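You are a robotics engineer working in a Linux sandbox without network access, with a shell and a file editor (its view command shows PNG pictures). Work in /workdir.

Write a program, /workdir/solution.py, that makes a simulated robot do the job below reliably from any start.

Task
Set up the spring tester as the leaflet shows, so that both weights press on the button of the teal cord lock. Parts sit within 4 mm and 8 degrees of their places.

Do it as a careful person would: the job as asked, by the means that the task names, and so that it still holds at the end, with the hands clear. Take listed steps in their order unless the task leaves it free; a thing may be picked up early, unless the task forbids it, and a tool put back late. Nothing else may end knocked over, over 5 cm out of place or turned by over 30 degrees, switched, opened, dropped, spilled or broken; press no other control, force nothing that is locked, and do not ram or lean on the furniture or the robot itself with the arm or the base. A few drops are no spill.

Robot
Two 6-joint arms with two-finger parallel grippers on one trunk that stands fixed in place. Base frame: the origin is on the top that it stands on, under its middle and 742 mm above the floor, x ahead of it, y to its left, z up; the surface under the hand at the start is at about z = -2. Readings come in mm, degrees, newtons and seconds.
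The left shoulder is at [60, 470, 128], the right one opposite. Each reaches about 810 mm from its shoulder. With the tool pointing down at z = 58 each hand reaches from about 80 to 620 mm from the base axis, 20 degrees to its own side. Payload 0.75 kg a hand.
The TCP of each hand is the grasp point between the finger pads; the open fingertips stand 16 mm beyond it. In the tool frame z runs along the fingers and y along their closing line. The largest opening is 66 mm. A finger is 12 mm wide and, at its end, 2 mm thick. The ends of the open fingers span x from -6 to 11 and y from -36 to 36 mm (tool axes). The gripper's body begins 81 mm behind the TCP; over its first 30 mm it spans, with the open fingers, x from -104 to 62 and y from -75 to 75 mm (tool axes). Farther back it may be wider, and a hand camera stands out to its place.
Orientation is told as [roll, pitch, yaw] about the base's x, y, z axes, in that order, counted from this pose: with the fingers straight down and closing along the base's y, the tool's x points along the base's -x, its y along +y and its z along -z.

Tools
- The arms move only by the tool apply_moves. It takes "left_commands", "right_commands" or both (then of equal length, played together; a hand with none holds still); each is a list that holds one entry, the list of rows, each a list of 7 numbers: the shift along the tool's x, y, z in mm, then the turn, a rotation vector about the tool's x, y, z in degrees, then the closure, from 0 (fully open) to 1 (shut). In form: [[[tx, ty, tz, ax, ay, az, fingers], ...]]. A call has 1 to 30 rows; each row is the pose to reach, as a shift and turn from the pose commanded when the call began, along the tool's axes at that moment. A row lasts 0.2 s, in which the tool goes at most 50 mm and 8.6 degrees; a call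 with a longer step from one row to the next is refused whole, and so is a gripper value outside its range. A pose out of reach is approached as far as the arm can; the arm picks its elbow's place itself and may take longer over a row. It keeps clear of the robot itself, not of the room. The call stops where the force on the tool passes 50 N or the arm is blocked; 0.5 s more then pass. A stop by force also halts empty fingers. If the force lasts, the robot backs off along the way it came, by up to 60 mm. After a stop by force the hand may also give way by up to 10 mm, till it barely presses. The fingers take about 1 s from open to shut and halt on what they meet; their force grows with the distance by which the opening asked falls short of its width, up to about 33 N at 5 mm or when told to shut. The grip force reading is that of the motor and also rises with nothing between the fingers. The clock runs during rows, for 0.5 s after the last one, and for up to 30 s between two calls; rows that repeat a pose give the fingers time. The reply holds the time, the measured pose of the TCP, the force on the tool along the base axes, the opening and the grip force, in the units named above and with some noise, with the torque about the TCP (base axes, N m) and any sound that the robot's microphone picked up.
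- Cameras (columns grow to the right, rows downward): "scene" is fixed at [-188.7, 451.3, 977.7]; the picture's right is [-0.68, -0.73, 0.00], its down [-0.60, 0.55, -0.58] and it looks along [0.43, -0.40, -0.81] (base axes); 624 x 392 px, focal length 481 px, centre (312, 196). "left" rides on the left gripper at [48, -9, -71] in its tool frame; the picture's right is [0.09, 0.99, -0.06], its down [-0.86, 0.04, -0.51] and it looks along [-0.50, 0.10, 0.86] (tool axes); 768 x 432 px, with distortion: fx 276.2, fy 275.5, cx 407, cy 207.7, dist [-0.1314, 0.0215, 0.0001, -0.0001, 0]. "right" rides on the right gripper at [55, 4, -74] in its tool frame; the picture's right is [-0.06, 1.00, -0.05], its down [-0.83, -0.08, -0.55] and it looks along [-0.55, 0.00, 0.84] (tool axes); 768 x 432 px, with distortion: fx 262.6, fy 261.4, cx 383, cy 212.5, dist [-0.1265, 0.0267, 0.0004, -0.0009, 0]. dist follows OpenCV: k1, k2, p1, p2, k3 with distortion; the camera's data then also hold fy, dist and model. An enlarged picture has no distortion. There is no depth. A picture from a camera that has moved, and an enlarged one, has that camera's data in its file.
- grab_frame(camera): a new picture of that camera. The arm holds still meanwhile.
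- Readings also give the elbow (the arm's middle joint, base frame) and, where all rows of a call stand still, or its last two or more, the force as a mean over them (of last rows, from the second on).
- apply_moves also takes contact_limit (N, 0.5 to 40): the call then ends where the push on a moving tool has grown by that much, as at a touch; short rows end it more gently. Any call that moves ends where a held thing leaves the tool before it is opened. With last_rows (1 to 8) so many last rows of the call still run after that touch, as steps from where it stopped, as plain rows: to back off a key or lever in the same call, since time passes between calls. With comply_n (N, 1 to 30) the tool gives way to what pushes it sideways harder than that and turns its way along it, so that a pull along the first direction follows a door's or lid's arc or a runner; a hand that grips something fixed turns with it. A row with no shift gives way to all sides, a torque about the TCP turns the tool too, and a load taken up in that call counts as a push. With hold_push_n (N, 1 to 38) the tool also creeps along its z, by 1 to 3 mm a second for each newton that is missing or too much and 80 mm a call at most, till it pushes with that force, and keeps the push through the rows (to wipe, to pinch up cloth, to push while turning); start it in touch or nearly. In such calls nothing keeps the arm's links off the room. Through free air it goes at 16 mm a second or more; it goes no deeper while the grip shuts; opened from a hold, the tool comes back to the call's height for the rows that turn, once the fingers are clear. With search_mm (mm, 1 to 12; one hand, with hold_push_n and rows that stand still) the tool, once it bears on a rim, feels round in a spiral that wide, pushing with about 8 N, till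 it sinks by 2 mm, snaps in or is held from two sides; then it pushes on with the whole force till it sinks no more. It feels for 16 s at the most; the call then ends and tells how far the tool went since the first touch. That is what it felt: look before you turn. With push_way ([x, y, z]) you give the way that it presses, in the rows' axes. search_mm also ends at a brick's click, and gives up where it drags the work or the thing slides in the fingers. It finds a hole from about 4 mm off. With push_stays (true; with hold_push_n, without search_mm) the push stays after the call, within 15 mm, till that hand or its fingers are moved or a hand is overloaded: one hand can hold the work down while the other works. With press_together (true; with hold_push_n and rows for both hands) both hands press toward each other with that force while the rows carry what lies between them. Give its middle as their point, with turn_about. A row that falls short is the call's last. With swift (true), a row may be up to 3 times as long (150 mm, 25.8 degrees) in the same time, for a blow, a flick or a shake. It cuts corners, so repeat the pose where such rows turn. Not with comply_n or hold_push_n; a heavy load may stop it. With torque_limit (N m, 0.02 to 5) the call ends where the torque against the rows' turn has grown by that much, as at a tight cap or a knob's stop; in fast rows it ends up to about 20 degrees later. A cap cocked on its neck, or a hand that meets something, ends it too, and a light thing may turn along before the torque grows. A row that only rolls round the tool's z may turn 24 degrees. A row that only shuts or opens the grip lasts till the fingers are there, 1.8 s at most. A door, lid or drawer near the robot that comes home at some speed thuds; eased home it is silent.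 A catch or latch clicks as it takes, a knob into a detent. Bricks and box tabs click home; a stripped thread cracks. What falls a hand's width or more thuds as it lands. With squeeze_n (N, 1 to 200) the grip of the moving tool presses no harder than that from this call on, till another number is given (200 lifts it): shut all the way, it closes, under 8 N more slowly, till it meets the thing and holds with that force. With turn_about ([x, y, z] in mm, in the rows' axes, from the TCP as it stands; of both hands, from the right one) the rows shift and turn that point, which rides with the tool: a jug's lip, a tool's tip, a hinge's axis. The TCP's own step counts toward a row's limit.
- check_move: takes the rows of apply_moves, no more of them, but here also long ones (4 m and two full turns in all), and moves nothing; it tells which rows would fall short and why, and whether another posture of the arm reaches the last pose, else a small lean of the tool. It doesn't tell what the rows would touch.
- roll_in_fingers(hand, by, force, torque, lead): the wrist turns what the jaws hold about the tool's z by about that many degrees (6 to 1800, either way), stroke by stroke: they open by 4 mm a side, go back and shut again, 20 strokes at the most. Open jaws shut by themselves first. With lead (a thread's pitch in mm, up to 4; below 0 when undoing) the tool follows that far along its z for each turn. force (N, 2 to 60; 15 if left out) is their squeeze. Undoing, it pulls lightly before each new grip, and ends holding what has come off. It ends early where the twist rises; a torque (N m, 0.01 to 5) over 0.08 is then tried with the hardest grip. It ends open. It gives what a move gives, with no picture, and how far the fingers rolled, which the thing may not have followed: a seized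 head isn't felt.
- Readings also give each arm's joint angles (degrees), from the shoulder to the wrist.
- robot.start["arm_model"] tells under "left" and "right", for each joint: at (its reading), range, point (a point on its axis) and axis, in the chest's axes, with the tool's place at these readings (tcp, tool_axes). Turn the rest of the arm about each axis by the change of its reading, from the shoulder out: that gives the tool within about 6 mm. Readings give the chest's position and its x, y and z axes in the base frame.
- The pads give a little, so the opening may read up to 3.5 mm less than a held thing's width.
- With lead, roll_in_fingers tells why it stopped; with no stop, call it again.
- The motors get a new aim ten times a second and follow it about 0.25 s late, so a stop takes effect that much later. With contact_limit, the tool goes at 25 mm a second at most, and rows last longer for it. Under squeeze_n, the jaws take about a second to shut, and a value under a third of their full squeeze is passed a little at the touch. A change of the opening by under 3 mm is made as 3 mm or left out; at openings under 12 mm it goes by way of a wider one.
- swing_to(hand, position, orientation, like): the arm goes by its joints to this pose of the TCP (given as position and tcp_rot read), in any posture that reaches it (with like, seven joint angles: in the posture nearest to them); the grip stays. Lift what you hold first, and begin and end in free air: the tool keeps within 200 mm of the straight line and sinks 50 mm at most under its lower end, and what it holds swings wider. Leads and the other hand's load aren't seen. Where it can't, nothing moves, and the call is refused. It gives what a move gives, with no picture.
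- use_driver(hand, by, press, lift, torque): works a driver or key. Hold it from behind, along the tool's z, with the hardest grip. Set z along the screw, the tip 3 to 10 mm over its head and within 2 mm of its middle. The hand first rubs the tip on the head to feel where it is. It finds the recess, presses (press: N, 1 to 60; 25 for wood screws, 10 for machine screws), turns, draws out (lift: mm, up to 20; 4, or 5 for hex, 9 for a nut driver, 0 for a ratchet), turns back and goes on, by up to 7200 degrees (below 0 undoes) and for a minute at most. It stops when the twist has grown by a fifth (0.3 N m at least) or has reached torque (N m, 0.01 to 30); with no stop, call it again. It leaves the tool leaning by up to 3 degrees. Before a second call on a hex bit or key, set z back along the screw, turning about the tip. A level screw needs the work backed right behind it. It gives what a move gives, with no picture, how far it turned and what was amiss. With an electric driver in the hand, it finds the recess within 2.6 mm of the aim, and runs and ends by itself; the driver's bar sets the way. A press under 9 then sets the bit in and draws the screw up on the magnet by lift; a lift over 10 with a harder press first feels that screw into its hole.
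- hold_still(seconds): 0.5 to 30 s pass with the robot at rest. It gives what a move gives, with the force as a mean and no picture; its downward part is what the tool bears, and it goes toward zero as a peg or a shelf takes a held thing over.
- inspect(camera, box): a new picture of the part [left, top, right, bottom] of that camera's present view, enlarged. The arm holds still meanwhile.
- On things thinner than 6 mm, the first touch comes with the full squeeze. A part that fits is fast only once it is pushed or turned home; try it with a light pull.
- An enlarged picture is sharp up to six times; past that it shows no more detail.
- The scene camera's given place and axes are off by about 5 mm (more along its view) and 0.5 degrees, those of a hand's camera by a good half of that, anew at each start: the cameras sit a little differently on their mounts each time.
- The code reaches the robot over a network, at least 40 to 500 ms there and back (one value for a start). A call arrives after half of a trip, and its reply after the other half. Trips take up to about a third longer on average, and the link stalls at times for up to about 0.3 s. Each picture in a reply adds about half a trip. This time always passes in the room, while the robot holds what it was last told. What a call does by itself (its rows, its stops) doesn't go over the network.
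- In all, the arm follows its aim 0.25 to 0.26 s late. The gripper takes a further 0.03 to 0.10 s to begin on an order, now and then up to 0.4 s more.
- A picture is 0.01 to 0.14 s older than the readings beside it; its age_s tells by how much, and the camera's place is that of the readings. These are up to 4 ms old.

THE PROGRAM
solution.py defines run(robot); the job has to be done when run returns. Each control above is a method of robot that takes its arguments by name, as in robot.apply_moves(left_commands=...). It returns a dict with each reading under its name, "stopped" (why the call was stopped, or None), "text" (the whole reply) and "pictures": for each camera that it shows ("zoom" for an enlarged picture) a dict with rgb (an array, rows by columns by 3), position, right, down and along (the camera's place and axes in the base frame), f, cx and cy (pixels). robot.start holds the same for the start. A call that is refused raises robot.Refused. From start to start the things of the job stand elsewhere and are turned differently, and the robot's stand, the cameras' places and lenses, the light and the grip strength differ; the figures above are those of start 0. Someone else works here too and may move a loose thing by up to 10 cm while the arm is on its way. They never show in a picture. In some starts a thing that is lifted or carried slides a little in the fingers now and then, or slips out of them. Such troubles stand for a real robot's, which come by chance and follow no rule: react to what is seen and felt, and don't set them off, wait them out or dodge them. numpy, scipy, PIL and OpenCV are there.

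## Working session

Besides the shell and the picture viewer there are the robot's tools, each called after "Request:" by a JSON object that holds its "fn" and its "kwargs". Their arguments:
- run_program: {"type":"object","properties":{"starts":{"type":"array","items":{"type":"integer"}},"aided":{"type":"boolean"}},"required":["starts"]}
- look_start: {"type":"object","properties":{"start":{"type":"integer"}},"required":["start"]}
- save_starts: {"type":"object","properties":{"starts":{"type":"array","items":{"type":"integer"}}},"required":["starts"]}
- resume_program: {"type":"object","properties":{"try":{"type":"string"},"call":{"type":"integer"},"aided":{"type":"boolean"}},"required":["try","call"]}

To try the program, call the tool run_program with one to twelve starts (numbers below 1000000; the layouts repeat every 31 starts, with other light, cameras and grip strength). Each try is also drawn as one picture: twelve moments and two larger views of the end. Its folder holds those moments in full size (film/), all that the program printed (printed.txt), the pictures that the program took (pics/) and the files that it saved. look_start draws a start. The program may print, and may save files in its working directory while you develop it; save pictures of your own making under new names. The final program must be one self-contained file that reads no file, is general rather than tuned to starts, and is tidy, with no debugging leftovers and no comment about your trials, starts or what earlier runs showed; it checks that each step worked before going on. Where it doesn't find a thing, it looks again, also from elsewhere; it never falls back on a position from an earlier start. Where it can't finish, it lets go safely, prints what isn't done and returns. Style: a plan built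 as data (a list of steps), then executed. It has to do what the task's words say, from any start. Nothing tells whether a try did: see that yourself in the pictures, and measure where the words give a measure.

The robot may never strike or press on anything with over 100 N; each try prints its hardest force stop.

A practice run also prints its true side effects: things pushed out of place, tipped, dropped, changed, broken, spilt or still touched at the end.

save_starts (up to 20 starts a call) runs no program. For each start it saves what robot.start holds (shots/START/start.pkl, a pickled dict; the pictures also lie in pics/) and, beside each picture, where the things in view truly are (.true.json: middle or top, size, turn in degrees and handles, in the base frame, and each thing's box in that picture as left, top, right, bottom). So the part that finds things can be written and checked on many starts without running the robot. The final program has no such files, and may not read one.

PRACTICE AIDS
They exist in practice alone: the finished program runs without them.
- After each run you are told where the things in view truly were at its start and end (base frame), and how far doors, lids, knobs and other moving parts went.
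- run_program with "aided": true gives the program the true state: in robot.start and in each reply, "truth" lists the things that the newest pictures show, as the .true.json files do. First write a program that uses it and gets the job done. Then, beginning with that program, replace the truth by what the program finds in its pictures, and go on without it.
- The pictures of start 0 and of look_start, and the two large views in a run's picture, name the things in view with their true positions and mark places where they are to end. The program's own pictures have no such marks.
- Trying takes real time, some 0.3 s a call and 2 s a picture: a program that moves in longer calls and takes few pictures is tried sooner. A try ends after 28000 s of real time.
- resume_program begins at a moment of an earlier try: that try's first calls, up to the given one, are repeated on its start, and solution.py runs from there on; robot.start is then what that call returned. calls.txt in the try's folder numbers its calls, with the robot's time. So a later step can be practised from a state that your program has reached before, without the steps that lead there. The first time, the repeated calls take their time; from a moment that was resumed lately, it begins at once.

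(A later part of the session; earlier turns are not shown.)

```bash
cd /workdir && ls && cat build.sh && wc -l src/*.py && cat src/a_geom.py src/b_arm.py
```

```text
build.sh
debug.txt
dev
pics
runs
shots
solution.py
src
start0
tools
v
#!/bin/bash
# ./build.sh [debug [stop-at-step]]
cd /workdir
cat src/*.py > solution.py
if [ "$1" = debug ]; then cat dev/debug_tail.py >> solution.py; echo "STOP='$2'" >> solution.py; fi
python3 -c "import runpy;runpy.run_path('solution.py')" && wc -l solution.py
   97 src/a_geom.py
  187 src/b_arm.py
  176 src/c_shapes.py
  165 src/d_vision.py
  185 src/e_world.py
  436 src/f_job.py
 1246 total
"""Sets up the spring tester: nest, cord lock, two posts, bridge, push rod and two weights.

Units are mm, degrees and newtons. A pose is a 4 x 4 matrix in the base frame.
"""
import itertools
from collections import namedtuple
from dataclasses import dataclass
from functools import cached_property

import cv2
import numpy as np
from scipy.optimize import least_squares
from scipy.spatial import ConvexHull
from scipy.spatial.transform import Rotation

# ---------------------------------------------------------------- geometry

X, Y, Z = np.eye(3)
TOOL_DOWN = np.diag([-1.0, 1.0, -1.0])
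norm = np.linalg.norm


class Trouble(Exception):
    """A step did not work out."""


def unit(v):
    return v / (norm(v, axis=-1, keepdims=True) + 1e-12)


def turn(vector):
    return cv2.Rodrigues(np.radians(np.asarray(vector, float)))[0]


def turn_vector(matrix):
    return Rotation.from_matrix(matrix[..., :3, :3]).as_rotvec(degrees=True)


def turns_about(axis, angles):
    """Rotation matrices about coordinate axis 0, 1 or 2, for an array of angles."""
    c, s = np.cos(np.radians(angles)), np.sin(np.radians(angles))
    out = np.zeros(np.shape(angles) + (3, 3))
    i, j = (axis + 1) % 3, (axis + 2) % 3
    out[..., axis, axis] = 1
    out[..., i, i], out[..., j, j], out[..., i, j], out[..., j, i] = c, c, -s, s
    return out


def frame(axes=np.eye(3), origin=(0, 0, 0)):
    out = np.zeros(np.broadcast_shapes(np.shape(axes)[:-2], np.shape(origin)[:-1]) + (4, 4))
    out[..., :3, :3], out[..., :3, 3], out[..., 3, 3] = axes, origin, 1
    return out


def shift(vector):
    return frame(origin=vector)


def nudge(six):
    return frame(turn(six[3:]), six[:3])


def as_six(pose):
    return np.concatenate([pose[..., :3, 3], turn_vector(pose)], -1)


def inverse(pose):
    return np.linalg.inv(pose)


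def carry(pose, points):
    return np.asarray(points) @ pose[:3, :3].T + pose[:3, 3]


def angle_between(a, b):
    return np.degrees(np.arccos(np.clip((unit(a) * unit(b)).sum(-1), -1, 1)))


def swing(a, b):
    """The smallest turn that takes direction a to direction b."""
    return turn(unit(np.cross(a, b)) * angle_between(a, b))


def heading(v):
    return np.degrees(np.arctan2(v[..., 1], v[..., 0]))


def box(xs, ys, zs):
    return np.stack(np.meshgrid(xs, ys, zs, indexing="ij"), -1).reshape(-1, 3).astype(float)


def between(a, b, count):
    """Poses on the straight way from a (left out) to b."""
    step = as_six(inverse(a) @ b)
    return np.array([a @ nudge(step * k / count) for k in range(1, count + 1)])


# ---------------------------------------------------------------- arms

WIDEST = 66.0
FLANGE = np.array([[0.0, 0, 1], [0, 1, 0], [-1, 0, 0]])
STIFFNESS = np.array([0.9, 2.4, 2.6, 1.5, 1.5, 0.25])  # N m per degree that a joint lags
SAG = 0.14  # degrees of lag per N m of the arm's own weight
FRICTION = np.array([0.25, 0.15, 0.15, 0.1, 0.13, 0.3])  # degrees of lag without load
LOAD_FRICTION = 0.07  # and per N m of load
LOWEST, HIGHEST = np.array([[-130, -125, 14, -150, 14, -168], [130, -11, 150, 150, 122, 168]])


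class Arm:
    """One arm. `q` holds the motors' angles; `offsets` turns them into the links' true angles."""

    def __init__(self, robot, side):
        self.robot, self.side = robot, side
        model = robot.start["arm_model"][side]
        points = np.array(model["point"] + [model["tcp"]]) + robot.start["chest position"]
        self.shoulder = points[1]
        self.lengths = norm(np.diff(points[[1, 3, 5, 7]], axis=0), axis=1)
        self.offsets = np.zeros(6)
        self.trim = np.zeros(6)
        self.take(robot.start)
        self.lens = robot.start["pictures"][side]
        self.told_mount = inverse(self.chain(self.q)[0]) @ camera_pose(self.lens)
        self.mount = self.told_mount
        self.command = None
        self.closure = 0.0
        self.load = 0.0
        self.green = np.array([-0.15, -0.15, 5.2])  # the table's tint in this hand's camera

    def chain(self, q):
        """The tool's pose, and a point and the axis of each joint."""
        q = np.asarray(q, float)
        axes, place, points, directions = np.eye(3), self.shoulder + 0 * q[..., :3], [], []
        for joint, (axis, length) in enumerate(zip((2, 1, 1, 0, 1, 0), (0, *self.lengths[:2], 0, 0, self.lengths[2]))):
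            axes = axes @ turns_about(axis, q[..., joint])
            points.append(place)
            directions.append(axes[..., axis])
            place = place + length * axes[..., 0]
        return frame(axes @ FLANGE, place), np.stack(points, -2), np.stack(directions, -2)

    def angles(self, pose):
        """Link angles for tool poses; the elbow's is 0 where a pose is out of reach."""
        upper, fore, hand = self.lengths
        wrist = pose[..., :3, 3] - hand * pose[..., :3, 2] - self.shoulder
        waist = heading(wrist)
        bend = np.arccos(np.clip(((wrist ** 2).sum(-1) - upper ** 2 - fore ** 2) / (2 * upper * fore), -1, 1))
        lift = -np.degrees(np.arctan2(wrist[..., 2], norm(wrist[..., :2], axis=-1))
                           + np.arctan2(fore * np.sin(bend), upper + fore * np.cos(bend)))
        bend = np.degrees(bend)
        rest = np.swapaxes(turns_about(2, waist) @ turns_about(1, lift + bend), -1, -2) @ pose[..., :3, :3] @ FLANGE.T
        wrists = np.degrees([np.arctan2(rest[..., 1, 0], -rest[..., 2, 0]), np.arccos(np.clip(rest[..., 0, 0], -1, 1)),
                             np.arctan2(rest[..., 0, 1], rest[..., 0, 2])])
        return np.stack([waist, lift, bend, *wrists], -1)

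    def tool(self, q=None):
        return self.chain((self.q if q is None else q) + self.offsets)[0]

    def solve(self, pose):
        return self.angles(pose) - self.offsets

    def body(self, q, hand):
        """Centres and radii of balls that fill the arm, and of the `hand` balls that ride with the tool."""
        pose, points, axes = self.chain(q + self.offsets)
        upper, fore = points[:, 2:3] - self.shoulder, points[:, 3:4] - points[:, 2:3]
        spine = 0.96 * upper - 0.19 * np.cross(axes[:, 1:2], upper)  # the upper arm is cranked
        centres = [self.shoulder + spine * np.c_[[0.5, 0.75, 1]], points[:, 2:3] + fore * np.c_[np.linspace(0, 1, 6)],
                   hand[:, :3] @ np.swapaxes(pose[:, :3, :3], 1, 2) + pose[:, None, :3, 3]]
        return np.concatenate(centres, 1), np.concatenate([[30] * 3, [38] * 6, hand[:, 3]])

    def raised(self, q, height, inward=0.0):
        """A posture like q, with the tool at least that high and drawn toward the shoulder."""
        pose = self.tool(q)
        pose[2, 3] = max(pose[2, 3], height)
        wrist = pose[:3, 3] - self.lengths[2] * pose[:3, 2] - self.shoulder
        excess = norm(wrist[:2]) - np.sqrt(max(595 ** 2 - wrist[2] ** 2, 1))
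        pose[:2, 3] -= unit(wrist[:2]) * max(inward, excess)
        return np.clip(self.solve(pose), LOWEST, HIGHEST)

    def window(self, points=None):
        """The box in the camera's picture that holds the points, or the whole picture."""
        size = np.array(np.shape(self.lens["rgb"])[1::-1])
        if points is None:
            return [0, 0, *size.tolist()]
        local = carry(inverse(self.tool() @ self.mount), points)
        flat = np.clip(local[:, :2] / np.maximum(local[:, 2:], 1), -2, 2)
        square, (k1, k2) = (flat ** 2).sum(1, keepdims=True), self.lens.get("dist", (0, 0))[:2]
        pixels = np.clip(flat * (1 + k1 * square + k2 * square ** 2) * self.lens["f"] + (self.lens["cx"], self.lens["cy"]), 0, size)
        extent = size * max(*np.ptp(pixels, axis=0) / size, 1 / 6)
        corner = np.clip((pixels.min(0) + pixels.max(0) - extent) / 2, 0, size - extent)
        return np.concatenate([corner, corner + extent]).astype(int).tolist()

    def torques(self, q, force, point=(0, 0, 0)):
        """Joint torques (N m) of a force on a point given in the tool's frame."""
        pose, points, axes = self.chain(q)
        lever = (pose @ np.append(point, 1))[..., None, :3] - points
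        return (axes * np.cross(lever, force)).sum(-1) / 1000

    def own_weight(self, q):
        pose, points, axes = self.chain(q)
        total = self.torques(q, -9.8 * Z, (-9, 0, -120))
        for joint, weight in ((1, 7.8), (2, 7.4)):
            lever = points[..., joint:joint + 2, :].mean(-2, keepdims=True) - points
            total = total + (axes * np.cross(lever, -weight * Z)).sum(-1) / 1000 * (np.arange(6) <= joint)
        return total

    def take(self, reply):
        axes = Rotation.from_euler("xyz", reply[self.side + "_tcp_rot"], degrees=True).as_matrix() @ TOOL_DOWN
        self.q = self.angles(frame(axes, reply[self.side + "_position"]))
        self.opening = reply[self.side + "_gripper_width"]
        self.reply = reply

    def aims(self, path, ways=0.0, press=0.0):
        """Poses to command so that soft, rubbing joints come to `path`, going their `ways`."""
        weight, burden = self.own_weight(path), self.torques(path, -self.load * Z)
        rub = FRICTION + LOAD_FRICTION * abs(weight + burden)
        push = np.reshape(press, (-1, 1)) * self.torques(path, -Z)
        return self.chain(path - SAG * weight + (push - burden) / STIFFNESS + rub * ways + self.trim)[0]

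    def synchronise(self):
        """Rows count from the commanded pose, so give the arm a known one where it stands."""
        aim = self.aims(self.q[None])[0]
        self.take(self.robot.swing_to(
            hand=self.side, position=aim[:3, 3].tolist(), like=self.reply[self.side + "_joint angles"],
            orientation=Rotation.from_matrix(aim[:3, :3] @ TOOL_DOWN).as_euler("xyz", degrees=True).tolist()))
        self.command = aim

    def send(self, aims, closures=None, **options):
        if self.command is None:
            self.synchronise()
        closures = np.full(len(aims), self.closure) if closures is None else closures
        for first in range(0, len(aims), 30):
            part = slice(first, first + 30)
            rows = np.column_stack([as_six(inverse(self.command) @ aims[part]), closures[part]])
            self.take(self.robot.apply_moves(**{self.side + "_commands": [rows.tolist()]}, **options))
            self.command, self.closure = aims[part][-1], closures[part][-1]
            if self.reply["stopped"]:
                self.command = None
                raise Trouble(f"the {self.side} arm stopped: {self.reply['stopped']}")

    def follow(self, path, press=0.0, relax=True):
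        """Runs through joint angles, a row for each, and then takes the strain off the joints."""
        steps = np.diff(np.vstack([self.q, path]), axis=0)
        moving = np.cumsum(abs(steps[::-1]), 0)[::-1] > 0.04
        ways = np.sign(steps) * (moving | (abs(steps).sum(0) > 0.3))
        press = np.broadcast_to(press, len(path))
        tail = [1.0, 0.0] if relax else [1.0]
        self.send(self.aims(np.vstack([path] + [path[-1]] * len(tail)), np.vstack([ways, np.outer(tail, ways[-1])]),
                            np.append(press, np.multiply(tail, press[-1]))))

    def glide(self, way):
        """Runs along closely spaced postures, starting and ending gently."""
        poses = self.tool(way)
        steps = as_six(inverse(poses[:-1]) @ poses[1:])
        effort = np.cumsum([0, *np.max([norm(steps[:, :3], axis=1) / 24, norm(steps[:, 3:], axis=1) / 4.5,
                                        abs(np.diff(way, axis=0)).max(1) / 6], 0)])
        marks = effort[-1] * (1 - np.cos(np.linspace(0, np.pi, int(effort[-1]) + 3)[1:])) / 2
        self.follow(np.column_stack([np.interp(marks, effort, joint) for joint in way.T]))

    def line(self, goal, step=15.0, **options):
        start = self.tool()
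        gap = as_six(inverse(start) @ goal)
        count = int(np.ceil(max(norm(gap[:3]) / step, norm(gap[3:]) / 5, 1)))
        self.follow(self.solve(between(start, goal, count)), **options)

    def settle(self, goal, within=0.6, points=((0, 0, 14),), tries=6):
        """Steps toward a pose until some points of the tool are that close, height counting less."""
        target = self.solve(goal)
        for _ in range(tries):
            if norm((carry(self.tool(), points) - carry(goal, points)) * (1, 1, 0.5), axis=1).max() < within:
                break
            self.follow(target[None])
            self.trim = np.clip(self.trim + 0.4 * (target - self.q), -0.6, 0.6)

    def fingers(self, opening, rows=1, **options):
        """Opens or shuts the fingers over so many rows and waits for them."""
        closures = np.linspace(1 - min(self.opening / WIDEST, 1), 1 - opening / WIDEST, rows + 1)[1:]
        closures = np.clip(np.append(closures, [closures[-1]] * 2), 0, 1)
        self.send(np.repeat(self.aims(self.q[None]), len(closures), 0), closures, **options)


def camera_pose(picture):
    axes = np.column_stack([picture["right"], picture["down"], picture["along"]])
    return frame(Rotation.from_matrix(axes).as_matrix(), picture["position"])
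```

```bash
cd /workdir && cat src/c_shapes.py
```

```text
# ---------------------------------------------------------------- shapes


class Shape:
    """Convex pieces, which hide and bump, and the edges that a picture shows.

    Edges are `lines` (two ends), `rings` (x, z, radius, depth under z) round upright axes, and
    the outlines of `sleeves` (radius, foot, top) round the z axis.
    """

    def __init__(self, pieces, lines=(), rings=(), sleeves=()):
        self.faces = [np.unique(ConvexHull(piece).equations.round(5), axis=0) for piece in pieces]
        self.lines, self.rings, self.sleeves = list(lines), rings, sleeves
        self.corners = np.vstack(pieces)
        self.middle = (self.corners.min(0) + self.corners.max(0)) / 2
        self.radius = norm(self.corners - self.middle, axis=1).max()
        self.height = self.corners[:, 2].max()

    def gap(self, points):
        return np.min([(points @ face[:, :3].T + face[:, 3]).max(-1) for face in self.faces], 0)

    def hides(self, points, eye):
        hidden = np.zeros(len(points), bool)
        close = norm(np.cross(unit(points - eye), self.middle - eye), axis=1) < self.radius
        for face in self.faces:
            near, far = points[close] @ face[:, :3].T + face[:, 3] + 0.15, face[:, :3] @ eye + face[:, 3] + 0.15
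            crossing = near / (near - far + 1e-9)
            hidden[close] |= np.where(near >= far, crossing, 0).max(1) < np.where(near < far, crossing, 1).min(1)
        return hidden

    def edges(self, eye, spacing):
        """Points on the edges, their directions, and the points whose being in sight counts for them."""
        lines, rows = list(self.lines), []
        for radius, foot, top in self.sleeves:
            aside = np.degrees(np.arccos(radius / max(norm(eye[:2]), radius)))
            for rim in radius * turns_about(2, heading(eye) + np.array([aside, -aside]))[..., 0]:
                lines.append((rim + foot * Z, rim + top * Z))
        for a, b in np.array(lines, float):
            count = int(norm(np.cross(b - a, unit(eye - a))) / spacing + 0.5)
            points = a + np.outer(np.arange(count) + 0.5, b - a) / max(count, 1)
            rows.append(np.hstack([points, 0 * points + unit(b - a), points]))
        for x, z, radius, depth in self.rings:
            axes = turns_about(2, np.linspace(0, 360, int(6.3 * radius / spacing) + 2, endpoint=False))
            points = (x, 0, z) + radius * axes[..., 0]
            rows.append(np.hstack([points - depth * Z, axes[..., 1], points]))
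        return np.split(np.vstack(rows), 3, axis=1)


def rectangle(xs, ys, z):
    corners = box(xs, ys, [z])[[0, 1, 3, 2, 0]]
    return list(zip(corners, corners[1:]))


def hole(x, z, radius, chamfer):
    return [(x, z, radius, chamfer), (x, z, radius + chamfer, 0)]


def drum(*levels):
    """Corners of a round piece with a (radius, z) at each level."""
    spokes = turns_about(2, np.arange(0, 360, 15.0))[..., 0]
    return np.vstack([radius * spokes + z * Z for radius, z in levels])


def block(length, width, height, rings=(), marks=()):
    xs, ys = (-length / 2, length / 2), (-width / 2, width / 2)
    uprights = list(zip(box(xs, ys, [0]), box(xs, ys, [height])))
    return Shape([box(xs, ys, (0, height))], [*rectangle(xs, ys, 0), *rectangle(xs, ys, height), *uprights, *marks], rings)


def turned(*sections, rings=()):
    """A stack of cylinders, each (radius, foot, top, chamfer at the foot, chamfer at the top)."""
    levels = [{(r - low, foot), (r, foot + low), (r, top - high), (r - high, top)} for r, foot, top, low, high in sections]
    rims = [(0, z, radius, 0) for level in levels for radius, z in sorted(level)]
    return Shape([drum(*level) for level in levels], (), [*rims, *rings],
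                 [(r, foot + low, top - high) for r, foot, top, low, high in sections])


def finger_shape(opening):
    """Both fingers in the tool's frame, drawn a little too large."""
    blade = np.vstack([box((-3.5, 9.5), (-1, 3.5), [17.5]), box((-30, 30), (7, 36), [-57])])
    mount = box((-30, 30), (7, 90), (-75, -45))
    return Shape([(piece + Y * opening / 2) * (1, side, 1) for piece in (blade, mount) for side in (1, -1)])


def hand_balls(opening):
    """Balls (x, y, z, radius) that fill the hand, in the tool's frame."""
    balls = [(50, 0, -82, 17), (35, 0, -92, 16), (-12, 0, -120, 38), (-60, 0, -115, 30), (-95, 0, -116, 36),
             (0, 0, -165, 40), (0, 0, -200, 42), *[(*place, 19) for place in box((-5, 16), range(-65, 66, 26), [-86])]]
    for depth, across, side in box((1, 4, 8, 14, 22, 33, 47, 63, 80), (-1, 0, 1), (-1, 1)):
        radius = 0.75 + 0.17 * depth
        balls.append((3 - 0.04 * depth + across * (4.2 + 0.14 * depth),
                      side * (opening / 2 + 0.11 * depth + radius), 16 - depth, radius))
    return np.array(balls)


HAND = Shape([box((-120, 65), (-80, 80), (-240, 20))])
TRUNK = Shape([drum((56, -10), (56, 65), (40, 125)) - 5 * X,
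               np.vstack([drum((32, 100)) - 5 * X, box((-250, -70), (-60, 60), [750])]),
               *[box((-155, 182), (y - 102, y + 102), (-10, 22)) for y in (-470, 470)],
               *[np.vstack([box((-140, 135), (y - 75, y + 75), (0, 80)), box((20, 100), (y - 60, y + 60), [160])])
                 for y in (-470, 470)]])
LEAFLET = Shape([np.vstack([box((0, 193), (-215, 215), (-10, 3)), box([135], (-215, 215), [268])])])
FENCE = Shape([np.vstack([box((-200, 600), [-680], (-200, 900)), box((-200, 180), [565], (-200, 900)),
                          box([600], [485], (-200, 900))])])  # the arms keep inside it, off the walls


# ---------------------------------------------------------------- the things of the job

UPRIGHT = 0 * Z
ANY_SPIN = frame(turns_about(2, np.arange(0, 360, 15.0)))
END_FOR_END = frame(turn(180 * Y), 59 * Z)


@dataclass(eq=False)
class Kind:
    name: str
    shape: Shape
    colour: object  # a test on a pixel's redness, blueness and lightness, each against the table's
    size: float  # scale of its patch of colour
    rests: tuple = (UPRIGHT,)  # turns to the ways in which it can lie, the likeliest first
    grips: tuple = ()  # where the fingertips pinch it (shift and turn), each with its width there
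    spins: tuple = tuple(ANY_SPIN)  # moves that leave it looking the same
    weight: float = 0.4
    plain: bool = False  # whether it has its colour all over

    def lying(self, rest, yaw, place):
        """Its pose when it lies that way with its middle over a place."""
        pose = frame(turn(yaw * Z) @ turn(rest)) @ shift(-self.shape.middle)
        return shift(place - carry(pose, self.shape.corners)[:, 2].min() * Z) @ pose


BASE = Kind("base", block(130, 80, 18, hole(-42, 18, 4.2, 1) + hole(0, 18, 12.2, 1) + hole(42, 18, 4.2, 1),
                          rectangle((-35, 35), (-35.5, -22.5), 18)),
            lambda red, blue, light: (blue > 0.15) & (blue - red > 0.17) & (blue + red > 0), 36)
RACK = Kind("rack", block(124, 100, 22),
            lambda red, blue, light: (red - blue > 0.28) & (abs(red - 0.35) < 0.2), 40)
BRIDGE = Kind("bridge", block(108, 22, 14, hole(-42, 14, 4.3, 0.6) + hole(0, 14, 4.2, 0.6) + hole(42, 14, 4.3, 0.6)),
              lambda red, blue, light: (red > 0.45) & (red + blue > 0.3), 16, (UPRIGHT, 90 * X),
              tuple(((x, 0, 7, 0, 0, 0), 22) for x in (0, -20, 20)) + (((0, 0, 7, 90, 0, 0), 14),), tuple(ANY_SPIN[::12]))
WEIGHT = Kind("weight", turned((22, 0, 18, 0, 0), rings=hole(0, 18, 6, 0.8)),
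              lambda red, blue, light: is_grey(red, blue) & (light < -0.35), 13, (UPRIGHT, 90 * Y),
              (((0, 0, 9.5, 0, 0, 0), 44),), weight=2.0)
ROD = Kind("push rod", turned((4, 0, 36.3, 1, 0), (22, 36.3, 41, 0, 0), (5.5, 41, 91, 0, 1.8)),
           lambda red, blue, light: is_grey(red, blue) & (light > -0.65), 12, (UPRIGHT, 109 * Y, 63 * Y),
           (((0, 0, 74, 0, 0, 0), 11), ((0, 0, 62, 0, 0, 0), 11)))
NEST = Kind("nest", turned((12, 0, 16, 1, 0.5), rings=hole(0, 16, 5.7, 1.3)),
            lambda red, blue, light: (red > 0.08) & (red + blue < -0.08), 8, (UPRIGHT, 90 * Y, 180 * Y),
            (((0, 0, 11, 0, 0, 0), 24),))
POST = Kind("post", turned((4, 0, 9.5, 1.2, 0), (7, 9.5, 49.5, 0, 0), (4, 49.5, 59, 0, 1.2)),
            lambda red, blue, light: is_grey(red, blue), 7, (UPRIGHT, 90 * Y),
            (((0, 0, 38, 0, 0, 0), 14), ((0, 0, 43, 0, 0, 0), 14)), (*ANY_SPIN, *END_FOR_END @ ANY_SPIN))
LOCK = Kind("cord lock", turned((5.3, 0, 15.3, 0, 0), (5, 15.3, 16.7, 0, 0), (3.6, 16.7, 20.6, 0, 0), (5.15, 20.6, 23.2, 0, 0)),
            lambda red, blue, light: (red < -0.17) & (red + blue < -0.08), 6, (90 * Y, UPRIGHT, 180 * Y),
            (((0, 0, 13.3, 0, 0, 0), 11), ((0, 0, 7, 0, 0, 0), 11)), weight=0.0, plain=True)
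RACK_HOLES = box((-42, 42), (-25, 25), [13])


def is_grey(red, blue):
    return (abs(red - 0.15) < 0.09) & (abs(blue - 0.11) < 0.13)


def is_table(red, blue):
    return (abs(red) < 0.075) & (blue < 0.07) & (blue > -0.16)


class Thing:
    def __init__(self, kind):
        self.kind, self.shape = kind, kind.shape
        self.pose = None  # where it was last seen
        self.score = 0.0  # how surely; 0 while it is missing
        self.seat = None  # its pose on the base, once it is fitted

    def middle(self):
        return carry(self.pose, self.shape.middle)
```

```bash
cd /workdir && cat src/d_vision.py
```

```text
# ---------------------------------------------------------------- seeing

Sighting = namedtuple("Sighting", "pose score share certainty")
CELL = 3.0
MAP = box(np.arange(-30, 720, CELL), np.arange(-750, 600, CELL), [0]).reshape(250, 450, 3)


def blurred(layer, mm):
    return cv2.GaussianBlur(layer.astype(np.float32), (0, 0), mm / CELL)


class View:
    """An undistorted picture, its camera's pose, the fingers' shape and pose, and the table's tint."""

    def __init__(self, picture, camera, fingers, green):
        self.camera, self.fingers, self.green = camera, fingers, green
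        self.focal, self.centre = picture["f"], np.array([picture["cx"], picture["cy"]]) - 0.5
        self.image = cv2.GaussianBlur(np.array(picture["rgb"], np.float32), (0, 0), 0.8)
        self.size = np.array(self.image.shape[1::-1])

    @cached_property
    def tones(self):
        """Colour and, counting less because of shadows, brightness, as logarithms."""
        logs = np.log(self.image + 15)
        return 1.4 * logs - 1.15 * logs.mean(2, keepdims=True)

    @cached_property
    def grain(self):
        """For each pixel, how surely an edge runs there and its direction, as a doubled angle."""
        smooth = cv2.GaussianBlur(self.tones, (0, 0), 1.0)
        slope = (cv2.Sobel(smooth, -1, 1, 0) + 1j * cv2.Sobel(smooth, -1, 0, 1)) / 4
        power = (abs(slope) ** 2).sum(2)
        return (slope ** 2).sum(2) / (0.5 * power + 0.5 * cv2.dilate(power, np.ones((5, 5))) + 4 * np.median(power) + 2e-4)

    @cached_property
    def tints(self):
        """Each pixel's redness, blueness and lightness."""
        logs = np.log(self.image + 6)
        return np.dstack([logs[..., 0] - logs[..., 1], logs[..., 2] - logs[..., 1], logs[..., 1]])

    def find_green(self):
        """Takes the table's tint from the commonest green in the picture."""
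        red, blue, light = np.moveaxis(self.tints, 2, 0)
        greens = self.tints[(red < -0.05) & (red + blue < -0.15) & (light > 4.2)]
        for tolerance in (0.12, 0.06):
            if len(greens) > 5000:
                self.green = np.append(np.median(greens[:, :2], 0), np.percentile(greens[:, 2], 70))
                greens = greens[norm((greens - self.green)[:, :2], axis=1) < tolerance]
        return self.green

    def from_above(self, z):
        """The tints on the map's cells at a height, and which cells the picture covers steeply enough."""
        pixels, rays = self.project(MAP + z * Z), MAP + z * Z - self.camera[:3, 3]
        covered = ((pixels > 0) & (pixels < self.size - 1)).all(2) & (unit(rays)[..., 2] < -0.55)
        return np.moveaxis(self.at(self.tints, pixels) - self.green, 2, 0), covered

    def patches(self, kind, z):
        """The middle and the heading of each patch on the table that has a kind's colour and size."""
        tints, covered = self.from_above(z)
        mask = kind.colour(*tints) & covered
        merit = blurred(mask, kind.size) - blurred(mask, 1.6 * kind.size)
        peaks = (merit > 0.13) & (merit == cv2.dilate(merit, np.ones((int(kind.size) | 1,) * 2)))
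        peaks &= blurred(is_table(*tints[:2]) & covered, kind.size + 20) > 0.06
        for peak in MAP[peaks][np.argsort(-merit[peaks])]:
            cells = MAP[mask][norm(MAP[mask] - peak, axis=1) < 1.3 * kind.shape.radius]
            middle, (length, width), yaw = cv2.minAreaRect(cells[:, :2].astype(np.float32))
            yield np.append(middle, 0) if kind.shape.lines else peak, yaw + 90 * (width > length)

    def project(self, points):
        local = carry(inverse(self.camera), points)
        return local[..., :2] / np.maximum(local[..., 2:], 1e-3) * self.focal + self.centre

    def shows(self, points, blockers=()):
        pixels = self.project(points)
        shown = ((pixels > 3) & (pixels < self.size - 4)).all(1)
        for shape, pose in [self.fingers, *blockers]:
            back = inverse(pose)
            shown[shown] = ~shape.hides(carry(back, points[shown]), carry(back, self.camera[:3, 3]))
        return shown

    def at(self, layer, pixels):
        columns, rows = np.moveaxis(np.clip(pixels + 0.5, 0, self.size - 1).astype(int), -1, 0)
        return layer[rows, columns]

    def outline(self, shape, pose, blockers):
        """The edge points in sight, their normals in the picture, and what share of all edges they are."""
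        eye = carry(inverse(pose), self.camera[:3, 3])
        points, ways, probes = shape.edges(eye, max(2.5 * norm(eye - shape.middle) / self.focal, shape.radius / 35))
        facing = ~shape.hides(probes, eye) & (norm(np.cross(ways, unit(points - eye)), axis=1) > 0.4)
        shown = facing & self.shows(carry(pose, probes), blockers)
        along = unit(self.project(carry(pose, points + 0.01 * ways)) - self.project(carry(pose, points)))
        return points[shown], along[shown, ::-1] * (1, -1), shown.sum() / facing.sum()

    def crossings(self, pixels, normals, reach):
        """Along each normal, the distances to the four clearest edges and their weights."""
        steps = np.arange(-reach - 2, reach + 3.0)
        spots = (pixels[:, None] + steps[:, None] * normals[:, None]).astype(np.float32)
        aside = (normals[:, None, ::-1] * (1.5, -1.5)).astype(np.float32)
        sharp, clear = (norm(strip[:, 2:] - strip[:, :-2], axis=2) for strip in (
            sum(cv2.remap(layer, spots + k * aside, None, cv2.INTER_LINEAR, borderMode=cv2.BORDER_REPLICATE)
                for k in (-1, 0, 1)) / 3 for layer in (self.image, self.tones)))
        before, peak, after = sharp[:, :-2], sharp[:, 1:-1], sharp[:, 2:]
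        is_peak = (peak > before) & (peak >= after)
        distance = steps[2:-2] + is_peak * 0.5 * (before - after) / (before - 2 * peak + after - 1e-6)
        weight = is_peak * clear[:, 1:-1] ** 2 / (clear[:, 1:-1] ** 2 + 0.05 ** 2)
        best = np.argsort(-weight, axis=1)[:, :4]
        return np.take_along_axis(distance, best, 1), np.take_along_axis(weight, best, 1)

    def locate(self, kind, pose, pivot, doubt, blockers=()):
        """Fits a thing's edges to the picture. `doubt` is how far it may be shifted and turned in `pivot`'s axes."""
        shape, doubt, held = kind.shape, np.array(doubt, float), inverse(pivot) @ pose
        unseen = Sighting(pose, 0.0, 0.0, np.zeros((6, 6)))
        coloured = np.ones(self.size[::-1], bool)
        if kind.plain:
            coloured = cv2.dilate(np.uint8(kind.colour(*np.moveaxis(self.tints - self.green, 2, 0))), np.ones((7, 7))) > 0

        def agreement(pixels, normals):
            along = (self.at(self.grain, pixels) * (normals[:, 0] - 1j * normals[:, 1]) ** 2).real
            return np.where(self.at(coloured, pixels), along + 0.15 * kind.plain, -0.6)

        def placed(change):
            return pivot @ nudge(change * doubt) @ held

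        def flow(change, points):
            pixels = self.project(carry(placed(change), points))
            moved = [self.project(carry(placed(change + step), points)) for step in np.eye(6) * 1e-3]
            return pixels, np.stack(moved - pixels, -1) * 1e3

        def slid(change):
            """The best plain shift of the outline across the picture, and its merit."""
            points, normals, _ = self.outline(shape, placed(change), blockers)
            if len(points) < 12:
                return -np.inf, change
            few = slice(None, None, len(points) // 160 + 1)
            pixels, motion = flow(change, points[few])
            drift = motion.mean(0) * (1, 1, 1, 0, 0, 0)
            spread = drift @ drift.T + np.eye(2)
            reach = np.minimum(3 * np.sqrt(np.diag(spread)), 70)
            slides = box(*[np.arange(-r, r, max(1.0, r / 35)) for r in reach], [0])[:, :2]
            changes = change + slides @ inverse(spread) @ drift
            merit = agreement(pixels + slides[:, None], normals[few]).mean(1) - 0.008 * (changes ** 2).sum(1)
            return merit.max(), changes[merit.argmax()]

        loosest = 3 + doubt[3:].argmax()
        turns = (0, -0.6, 0.6, -1.2, 1.2, -2, 2) if doubt[loosest] > 2.5 else (0,)
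        change = max((slid(np.eye(6)[loosest] * amount) for amount in turns), key=lambda option: option[0])[1]
        noise = max(0.3, 0.15 * self.focal / norm(carry(pose, shape.middle) - self.camera[:3, 3]))
        for width in (6.0, 3.0, 1.5):
            points, normals, share = self.outline(shape, placed(change), blockers)
            if len(points) < 12:
                return unseen
            pixels, motion = flow(change, points)
            slopes, first = (motion * normals[..., None]).sum(1), change
            distance, weight = self.crossings(pixels, normals, int(2 * width))
            for blur in width * np.array([1, 0.8, 0.65, 0.5, 0.45, 0.4]):
                pull = weight * np.exp(-0.5 * ((distance - (slopes @ (change - first))[:, None]) / blur) ** 2)
                wanted = (pull * distance).sum(1) / (pull.sum(1) + 1e-9) + slopes @ first
                trust = pull.sum(1) / (pull.sum(1) + 0.15) * min(1, 30 / len(points)) / (noise ** 2 + (blur / 3) ** 2)
                certainty = slopes.T @ (slopes * trust[:, None])
                change = np.linalg.solve(certainty + np.eye(6), slopes.T @ (trust * wanted))
        match = agreement(self.project(carry(placed(change), points)), normals).mean()
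        return Sighting(placed(change), match * min(1, share / 0.25) - 0.002 * change @ change, share,
                        certainty / np.outer(doubt, doubt))
```

```bash
cd /workdir && cat src/e_world.py
```

```text
# ---------------------------------------------------------------- what is where, and how to get there

PINCH = np.array([3.0, 0, 14.5])  # the gripping point between the fingertips
SPARE = 10.0  # how much wider than a thing the fingers open
Move = namedtuple("Move", "cost arm tool width goal")


def leaning(tilts):
    """Tool poses that point down and lean, with the camera's side low for positive tilts."""
    return frame(turns_about(1, -np.asarray(tilts, float)) @ TOOL_DOWN)


HOLDS = leaning(np.arange(-135, 136, 7.5)) @ shift(-PINCH)


class World:
    def __init__(self, arms):
        self.arms = arms
        self.things = [Thing(kind) for kind in (BASE, RACK, BRIDGE, WEIGHT, WEIGHT, ROD, NEST, POST, POST, LOCK)]
        self.base, self.rack = self.things[:2]
        self.table = 0.0
        self.seen, self.bare = np.zeros((2, *MAP.shape[:2]), bool)
        # Until the table has been looked over, tall things may stand anywhere and leaflets all along the back.
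        self.room, self.clutter_height = np.zeros(MAP.shape[:2]), 100.0
        self.leaflets = [shift((380, y, 0)) for y in (-420, 0, 420)]

    def solids(self, *but):
        return [(TRUNK, np.eye(4))] + [(thing.shape, thing.pose) for thing in self.things if thing.score and thing not in but]

    def note(self, thing, sighting):
        thing.pose, thing.score = sighting.pose, sighting.score
        if thing is self.base:
            for fitted in self.things:
                if fitted.seat is not None:
                    fitted.pose = thing.pose @ fitted.seat

    def top_at(self, place, kind):
        """The height of what a thing would lie on at a place: the table, or a larger flat thing."""
        return self.table + max([0] + [
            thing.shape.height for thing in self.things
            if thing.score and thing.shape.lines and thing.kind.size > kind.size + 5 and thing.seat is None
            and thing.shape.gap(carry(inverse(thing.pose), (*place[:2], self.table + 7))) < 0])

    def map_table(self, view):
        tints, covered = view.from_above(self.table)
        covered[covered] = view.shows(MAP[covered] + self.table * Z, self.solids())
        self.seen |= covered
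        self.bare |= covered & (blurred(is_table(*tints[:2]), 3) > 0.7)

    def map_obstacles(self):
        """Finds the two leaflets by their front feet; whatever else covers the table counts as clutter."""
        bare, covered = self.bare.astype(np.float32), (self.seen & ~self.bare).astype(np.float32)
        around = box(*[np.arange(-95, 96) * CELL] * 2, [0]).reshape(191, 191, 3)
        yaws, merits = np.arange(-40, 41, 2.0), []
        for yaw in yaws:
            depth, side, _ = np.moveaxis(around @ turn(yaw * Z), 2, 0)
            front, foot, under = (((abs(side) < 210) & (depth > a) & (depth < b)).astype(np.float32)
                                  for a, b in ((-15, 0), (0, 15), (6, 180)))
            merits.append(np.minimum(cv2.filter2D(bare, -1, front), cv2.filter2D(covered, -1, foot))
                          - cv2.filter2D(bare, -1, foot + 0.3 * under) - 0.5 * cv2.filter2D(covered, -1, front))
        merits = np.array(merits) * (abs(MAP[..., 0] - 430) < 150)
        self.leaflets = []
        while len(self.leaflets) < 2 and merits.max() > 60:
            best, row, column = np.unravel_index(merits.argmax(), merits.shape)
            self.leaflets.append(frame(turn(yaws[best] * Z), MAP[row, column] + self.table * Z))
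            merits *= abs(MAP[..., 1] - MAP[row, column, 1]) > 390
        clutter = (blurred(covered, 5) > 0.7) | (blurred(self.seen, 40) < 0.05)
        for shape, pose in self.solids():
            for z in (5, 38):
                clutter &= shape.gap(carry(inverse(pose), MAP + (self.table + z) * Z)) > 14
        self.room, self.clutter_height = CELL * cv2.distanceTransform(np.uint8(~clutter), cv2.DIST_L2, 5), 42.0

    def gaps(self, arm, q, hand, *but):
        """How far the arm stays from each obstacle (rows) in each posture (columns)."""
        centres, radii = arm.body(q, hand)
        cells = np.clip((centres[..., :2] - MAP[0, 0, :2]) / CELL + 0.5, 0, np.array(MAP.shape[:2]) - 1).astype(int)
        height = centres[..., 2] - self.table
        gaps = [height + 3, -FENCE.gap(centres), np.maximum(self.room[cells[..., 0], cells[..., 1]] - 4, height - self.clutter_height)]
        for shape, pose in (*self.solids(*but), *[(LEAFLET, pose) for pose in self.leaflets],
                            *[(HAND, other.tool()) for other in self.arms if other is not arm]):
            local = carry(inverse(pose), centres)
            gap = norm(local - shape.middle, axis=-1) - shape.radius
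            close = gap < radii + 30
            gap[close] = shape.gap(local[close])
            gaps.append(gap)
        return (np.array(gaps) - radii).min(-1)

    def strain(self, arm, tools, hand, *but, margin=12.0):
        """How awkward and how cramped tool poses are; infinite for those that can't be taken."""
        q = arm.solve(tools)
        slack = np.minimum(q - LOWEST, HIGHEST - q)
        possible = (slack > 0).all(-1) & (tools[..., 2, 2] < -0.1)
        q, slack, tools = q[possible], slack[possible], tools[possible]
        gaps = self.gaps(arm, q, hand, *but)
        cramped = np.where(gaps < -2, np.inf, np.maximum(1 - gaps / margin, 0) ** 2 + 2 * np.maximum(1 - 6 * gaps / margin, 0) ** 2)
        awkward = (np.maximum(1 - slack / 20, 0) ** 2).sum(1) + (q[:, 3] / 150) ** 2 + (q[:, 5] / 220) ** 2
        cost = np.full(possible.shape, np.inf)
        cost[possible] = cramped.sum(0) + awkward + 2 * (tools[:, 2, 0] + 0.2) ** 2 + 10 * tools[:, 2, 1] ** 2
        return cost

    def vantages(self, arm, points, distance, hand, *but):
        """Tool poses from which the camera looks at one of the points past the fingertips, and their costs."""
        ahead = arm.mount[:3, 3] + distance * unit(np.array([-0.27, 0, 1]))
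        tools = (shift(np.reshape(points, (-1, 1, 1, 3))) @ ANY_SPIN[::2, None] @ leaning([-30, -10, 10, 30])
                 @ shift(-ahead)).reshape(-1, 4, 4)
        costs = self.strain(arm, tools, hand, *but, margin=40.0)
        if not (costs < 4).any():
            raise Trouble(f"the {arm.side} hand has no room to look from")
        return tools[costs < 4], costs[costs < 4]

    def route(self, arm, goal, hand, *but):
        """Closely spaced postures that lead to a tool pose clear of everything."""
        start, end = arm.q, arm.solve(goal)
        wanted = np.minimum(self.gaps(arm, np.array([start, end]), hand, *but).min(1) - 1, 20)
        lowest = min(arm.tool()[2, 3], goal[2, 3])
        if norm((goal - arm.tool())[:2, 3]) > 50 or abs(end - start).max() > 30:
            lowest = self.table + 110 + hand[:, 2].max()
        best = (-np.inf, None)
        for rise, inward in sorted(itertools.product((0, 40, 90, 140, 190), (0, 60, 130, 200, -61)), key=norm):
            first, last = arm.raised(start, lowest + rise), arm.raised(end, lowest + rise)
            corners = [start, first, arm.raised((first + last) / 2, lowest + rise, inward), last, end]
            way = np.vstack([np.linspace(a, b, 30) for a, b in zip(corners, corners[1:])])
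            gaps = self.gaps(arm, way, hand, *but).min(1)
            if (gaps >= wanted).all():
                return way
            best = max(best, ((gaps - np.minimum(wanted - 2, 4)).min(), way), key=lambda option: option[0])
        if best[0] < 0:
            raise Trouble(f"the {arm.side} arm has no clear way")
        return best[1]

    def access(self, arm, tools, width, thing, rise):
        """The cost of coming down onto tool poses from that much higher."""
        hand = hand_balls(width + SPARE)
        costs = self.strain(arm, tools, hand, thing)
        for up in (rise / 2, rise):
            possible = np.isfinite(costs)
            costs[possible] = np.maximum(costs[possible], self.strain(arm, shift(up * Z) @ tools[possible], hand, thing))
        return costs

    def holds(self, thing, pose, rise=30.0, travel=0.0):
        """For each arm, grip and tilt: the best tool pose for holding a thing at a pose, and its cost."""
        shape = (len(self.arms), len(thing.kind.grips), len(HOLDS))
        tools, costs = np.zeros((*shape, 4, 4)), np.zeros(shape)
        for (i, arm), (j, (grip, width)) in itertools.product(enumerate(self.arms), enumerate(thing.kind.grips)):
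            options = pose @ np.array(thing.kind.spins)[:, None] @ nudge(grip) @ HOLDS
            cost = self.access(arm, options, width, thing, rise) + 0.2 * j + travel * abs(arm.solve(options) - arm.q).sum(-1)
            tools[i, j], costs[i, j] = options[cost.argmin(0), range(len(HOLDS))], cost.min(0)
        return tools, costs

    def free_poses(self, thing):
        """Ways to lay a thing down on clear stretches of the table."""
        places = MAP[::6, ::6].reshape(-1, 3) + self.table * Z
        room = np.min([(self.room * self.bare)[::6, ::6].ravel()]
                      + [shape.gap(carry(inverse(pose), places + z * Z)) for shape, pose in self.solids(thing) for z in (5, 38)], 0)
        merit = np.where(room > thing.shape.radius + 8, np.minimum(room, 80) - 0.15 * norm(places - (230, 0, 0), axis=1), -np.inf)
        for _ in range(7):
            if np.isfinite(merit.max()):
                place = places[merit.argmax()]
                merit[norm(places - place, axis=1) < 70] = -np.inf
                for rest in thing.kind.rests:
                    stands = abs(turn(rest)[2, 2]) > 0.99 and not thing.shape.lines
                    for yaw in range(0, 360, 360 if stands else 45):
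                        yield thing.kind.lying(rest, yaw, place)

    def plan(self, thing, goal, rise):
        """The best way to take a thing to its goal, or else to a place on the table that leads on to it."""
        tools, taking = self.holds(thing, thing.pose, travel=0.002)
        placing = self.holds(thing, goal, rise)[1]

        def best(costs, pose):
            arm, grip, tilt = np.unravel_index(costs.argmin(), costs.shape)
            return Move(costs.min(), self.arms[arm], tools[arm, grip, tilt], thing.kind.grips[grip][1], pose)

        moves = [best(taking + placing, None)]
        if moves[0].cost > 9:
            for pose in self.free_poses(thing):
                there = self.holds(thing, pose)[1]
                onward = min((there + placing).min(), 40 - 10 * pose[2, 2])
                moves.append(best(taking + there + onward, pose))
        move = min(moves, key=lambda move: move.cost)
        if not np.isfinite(move.cost):
            raise Trouble(f"no hand can get at the {thing.kind.name}")
        return move
```

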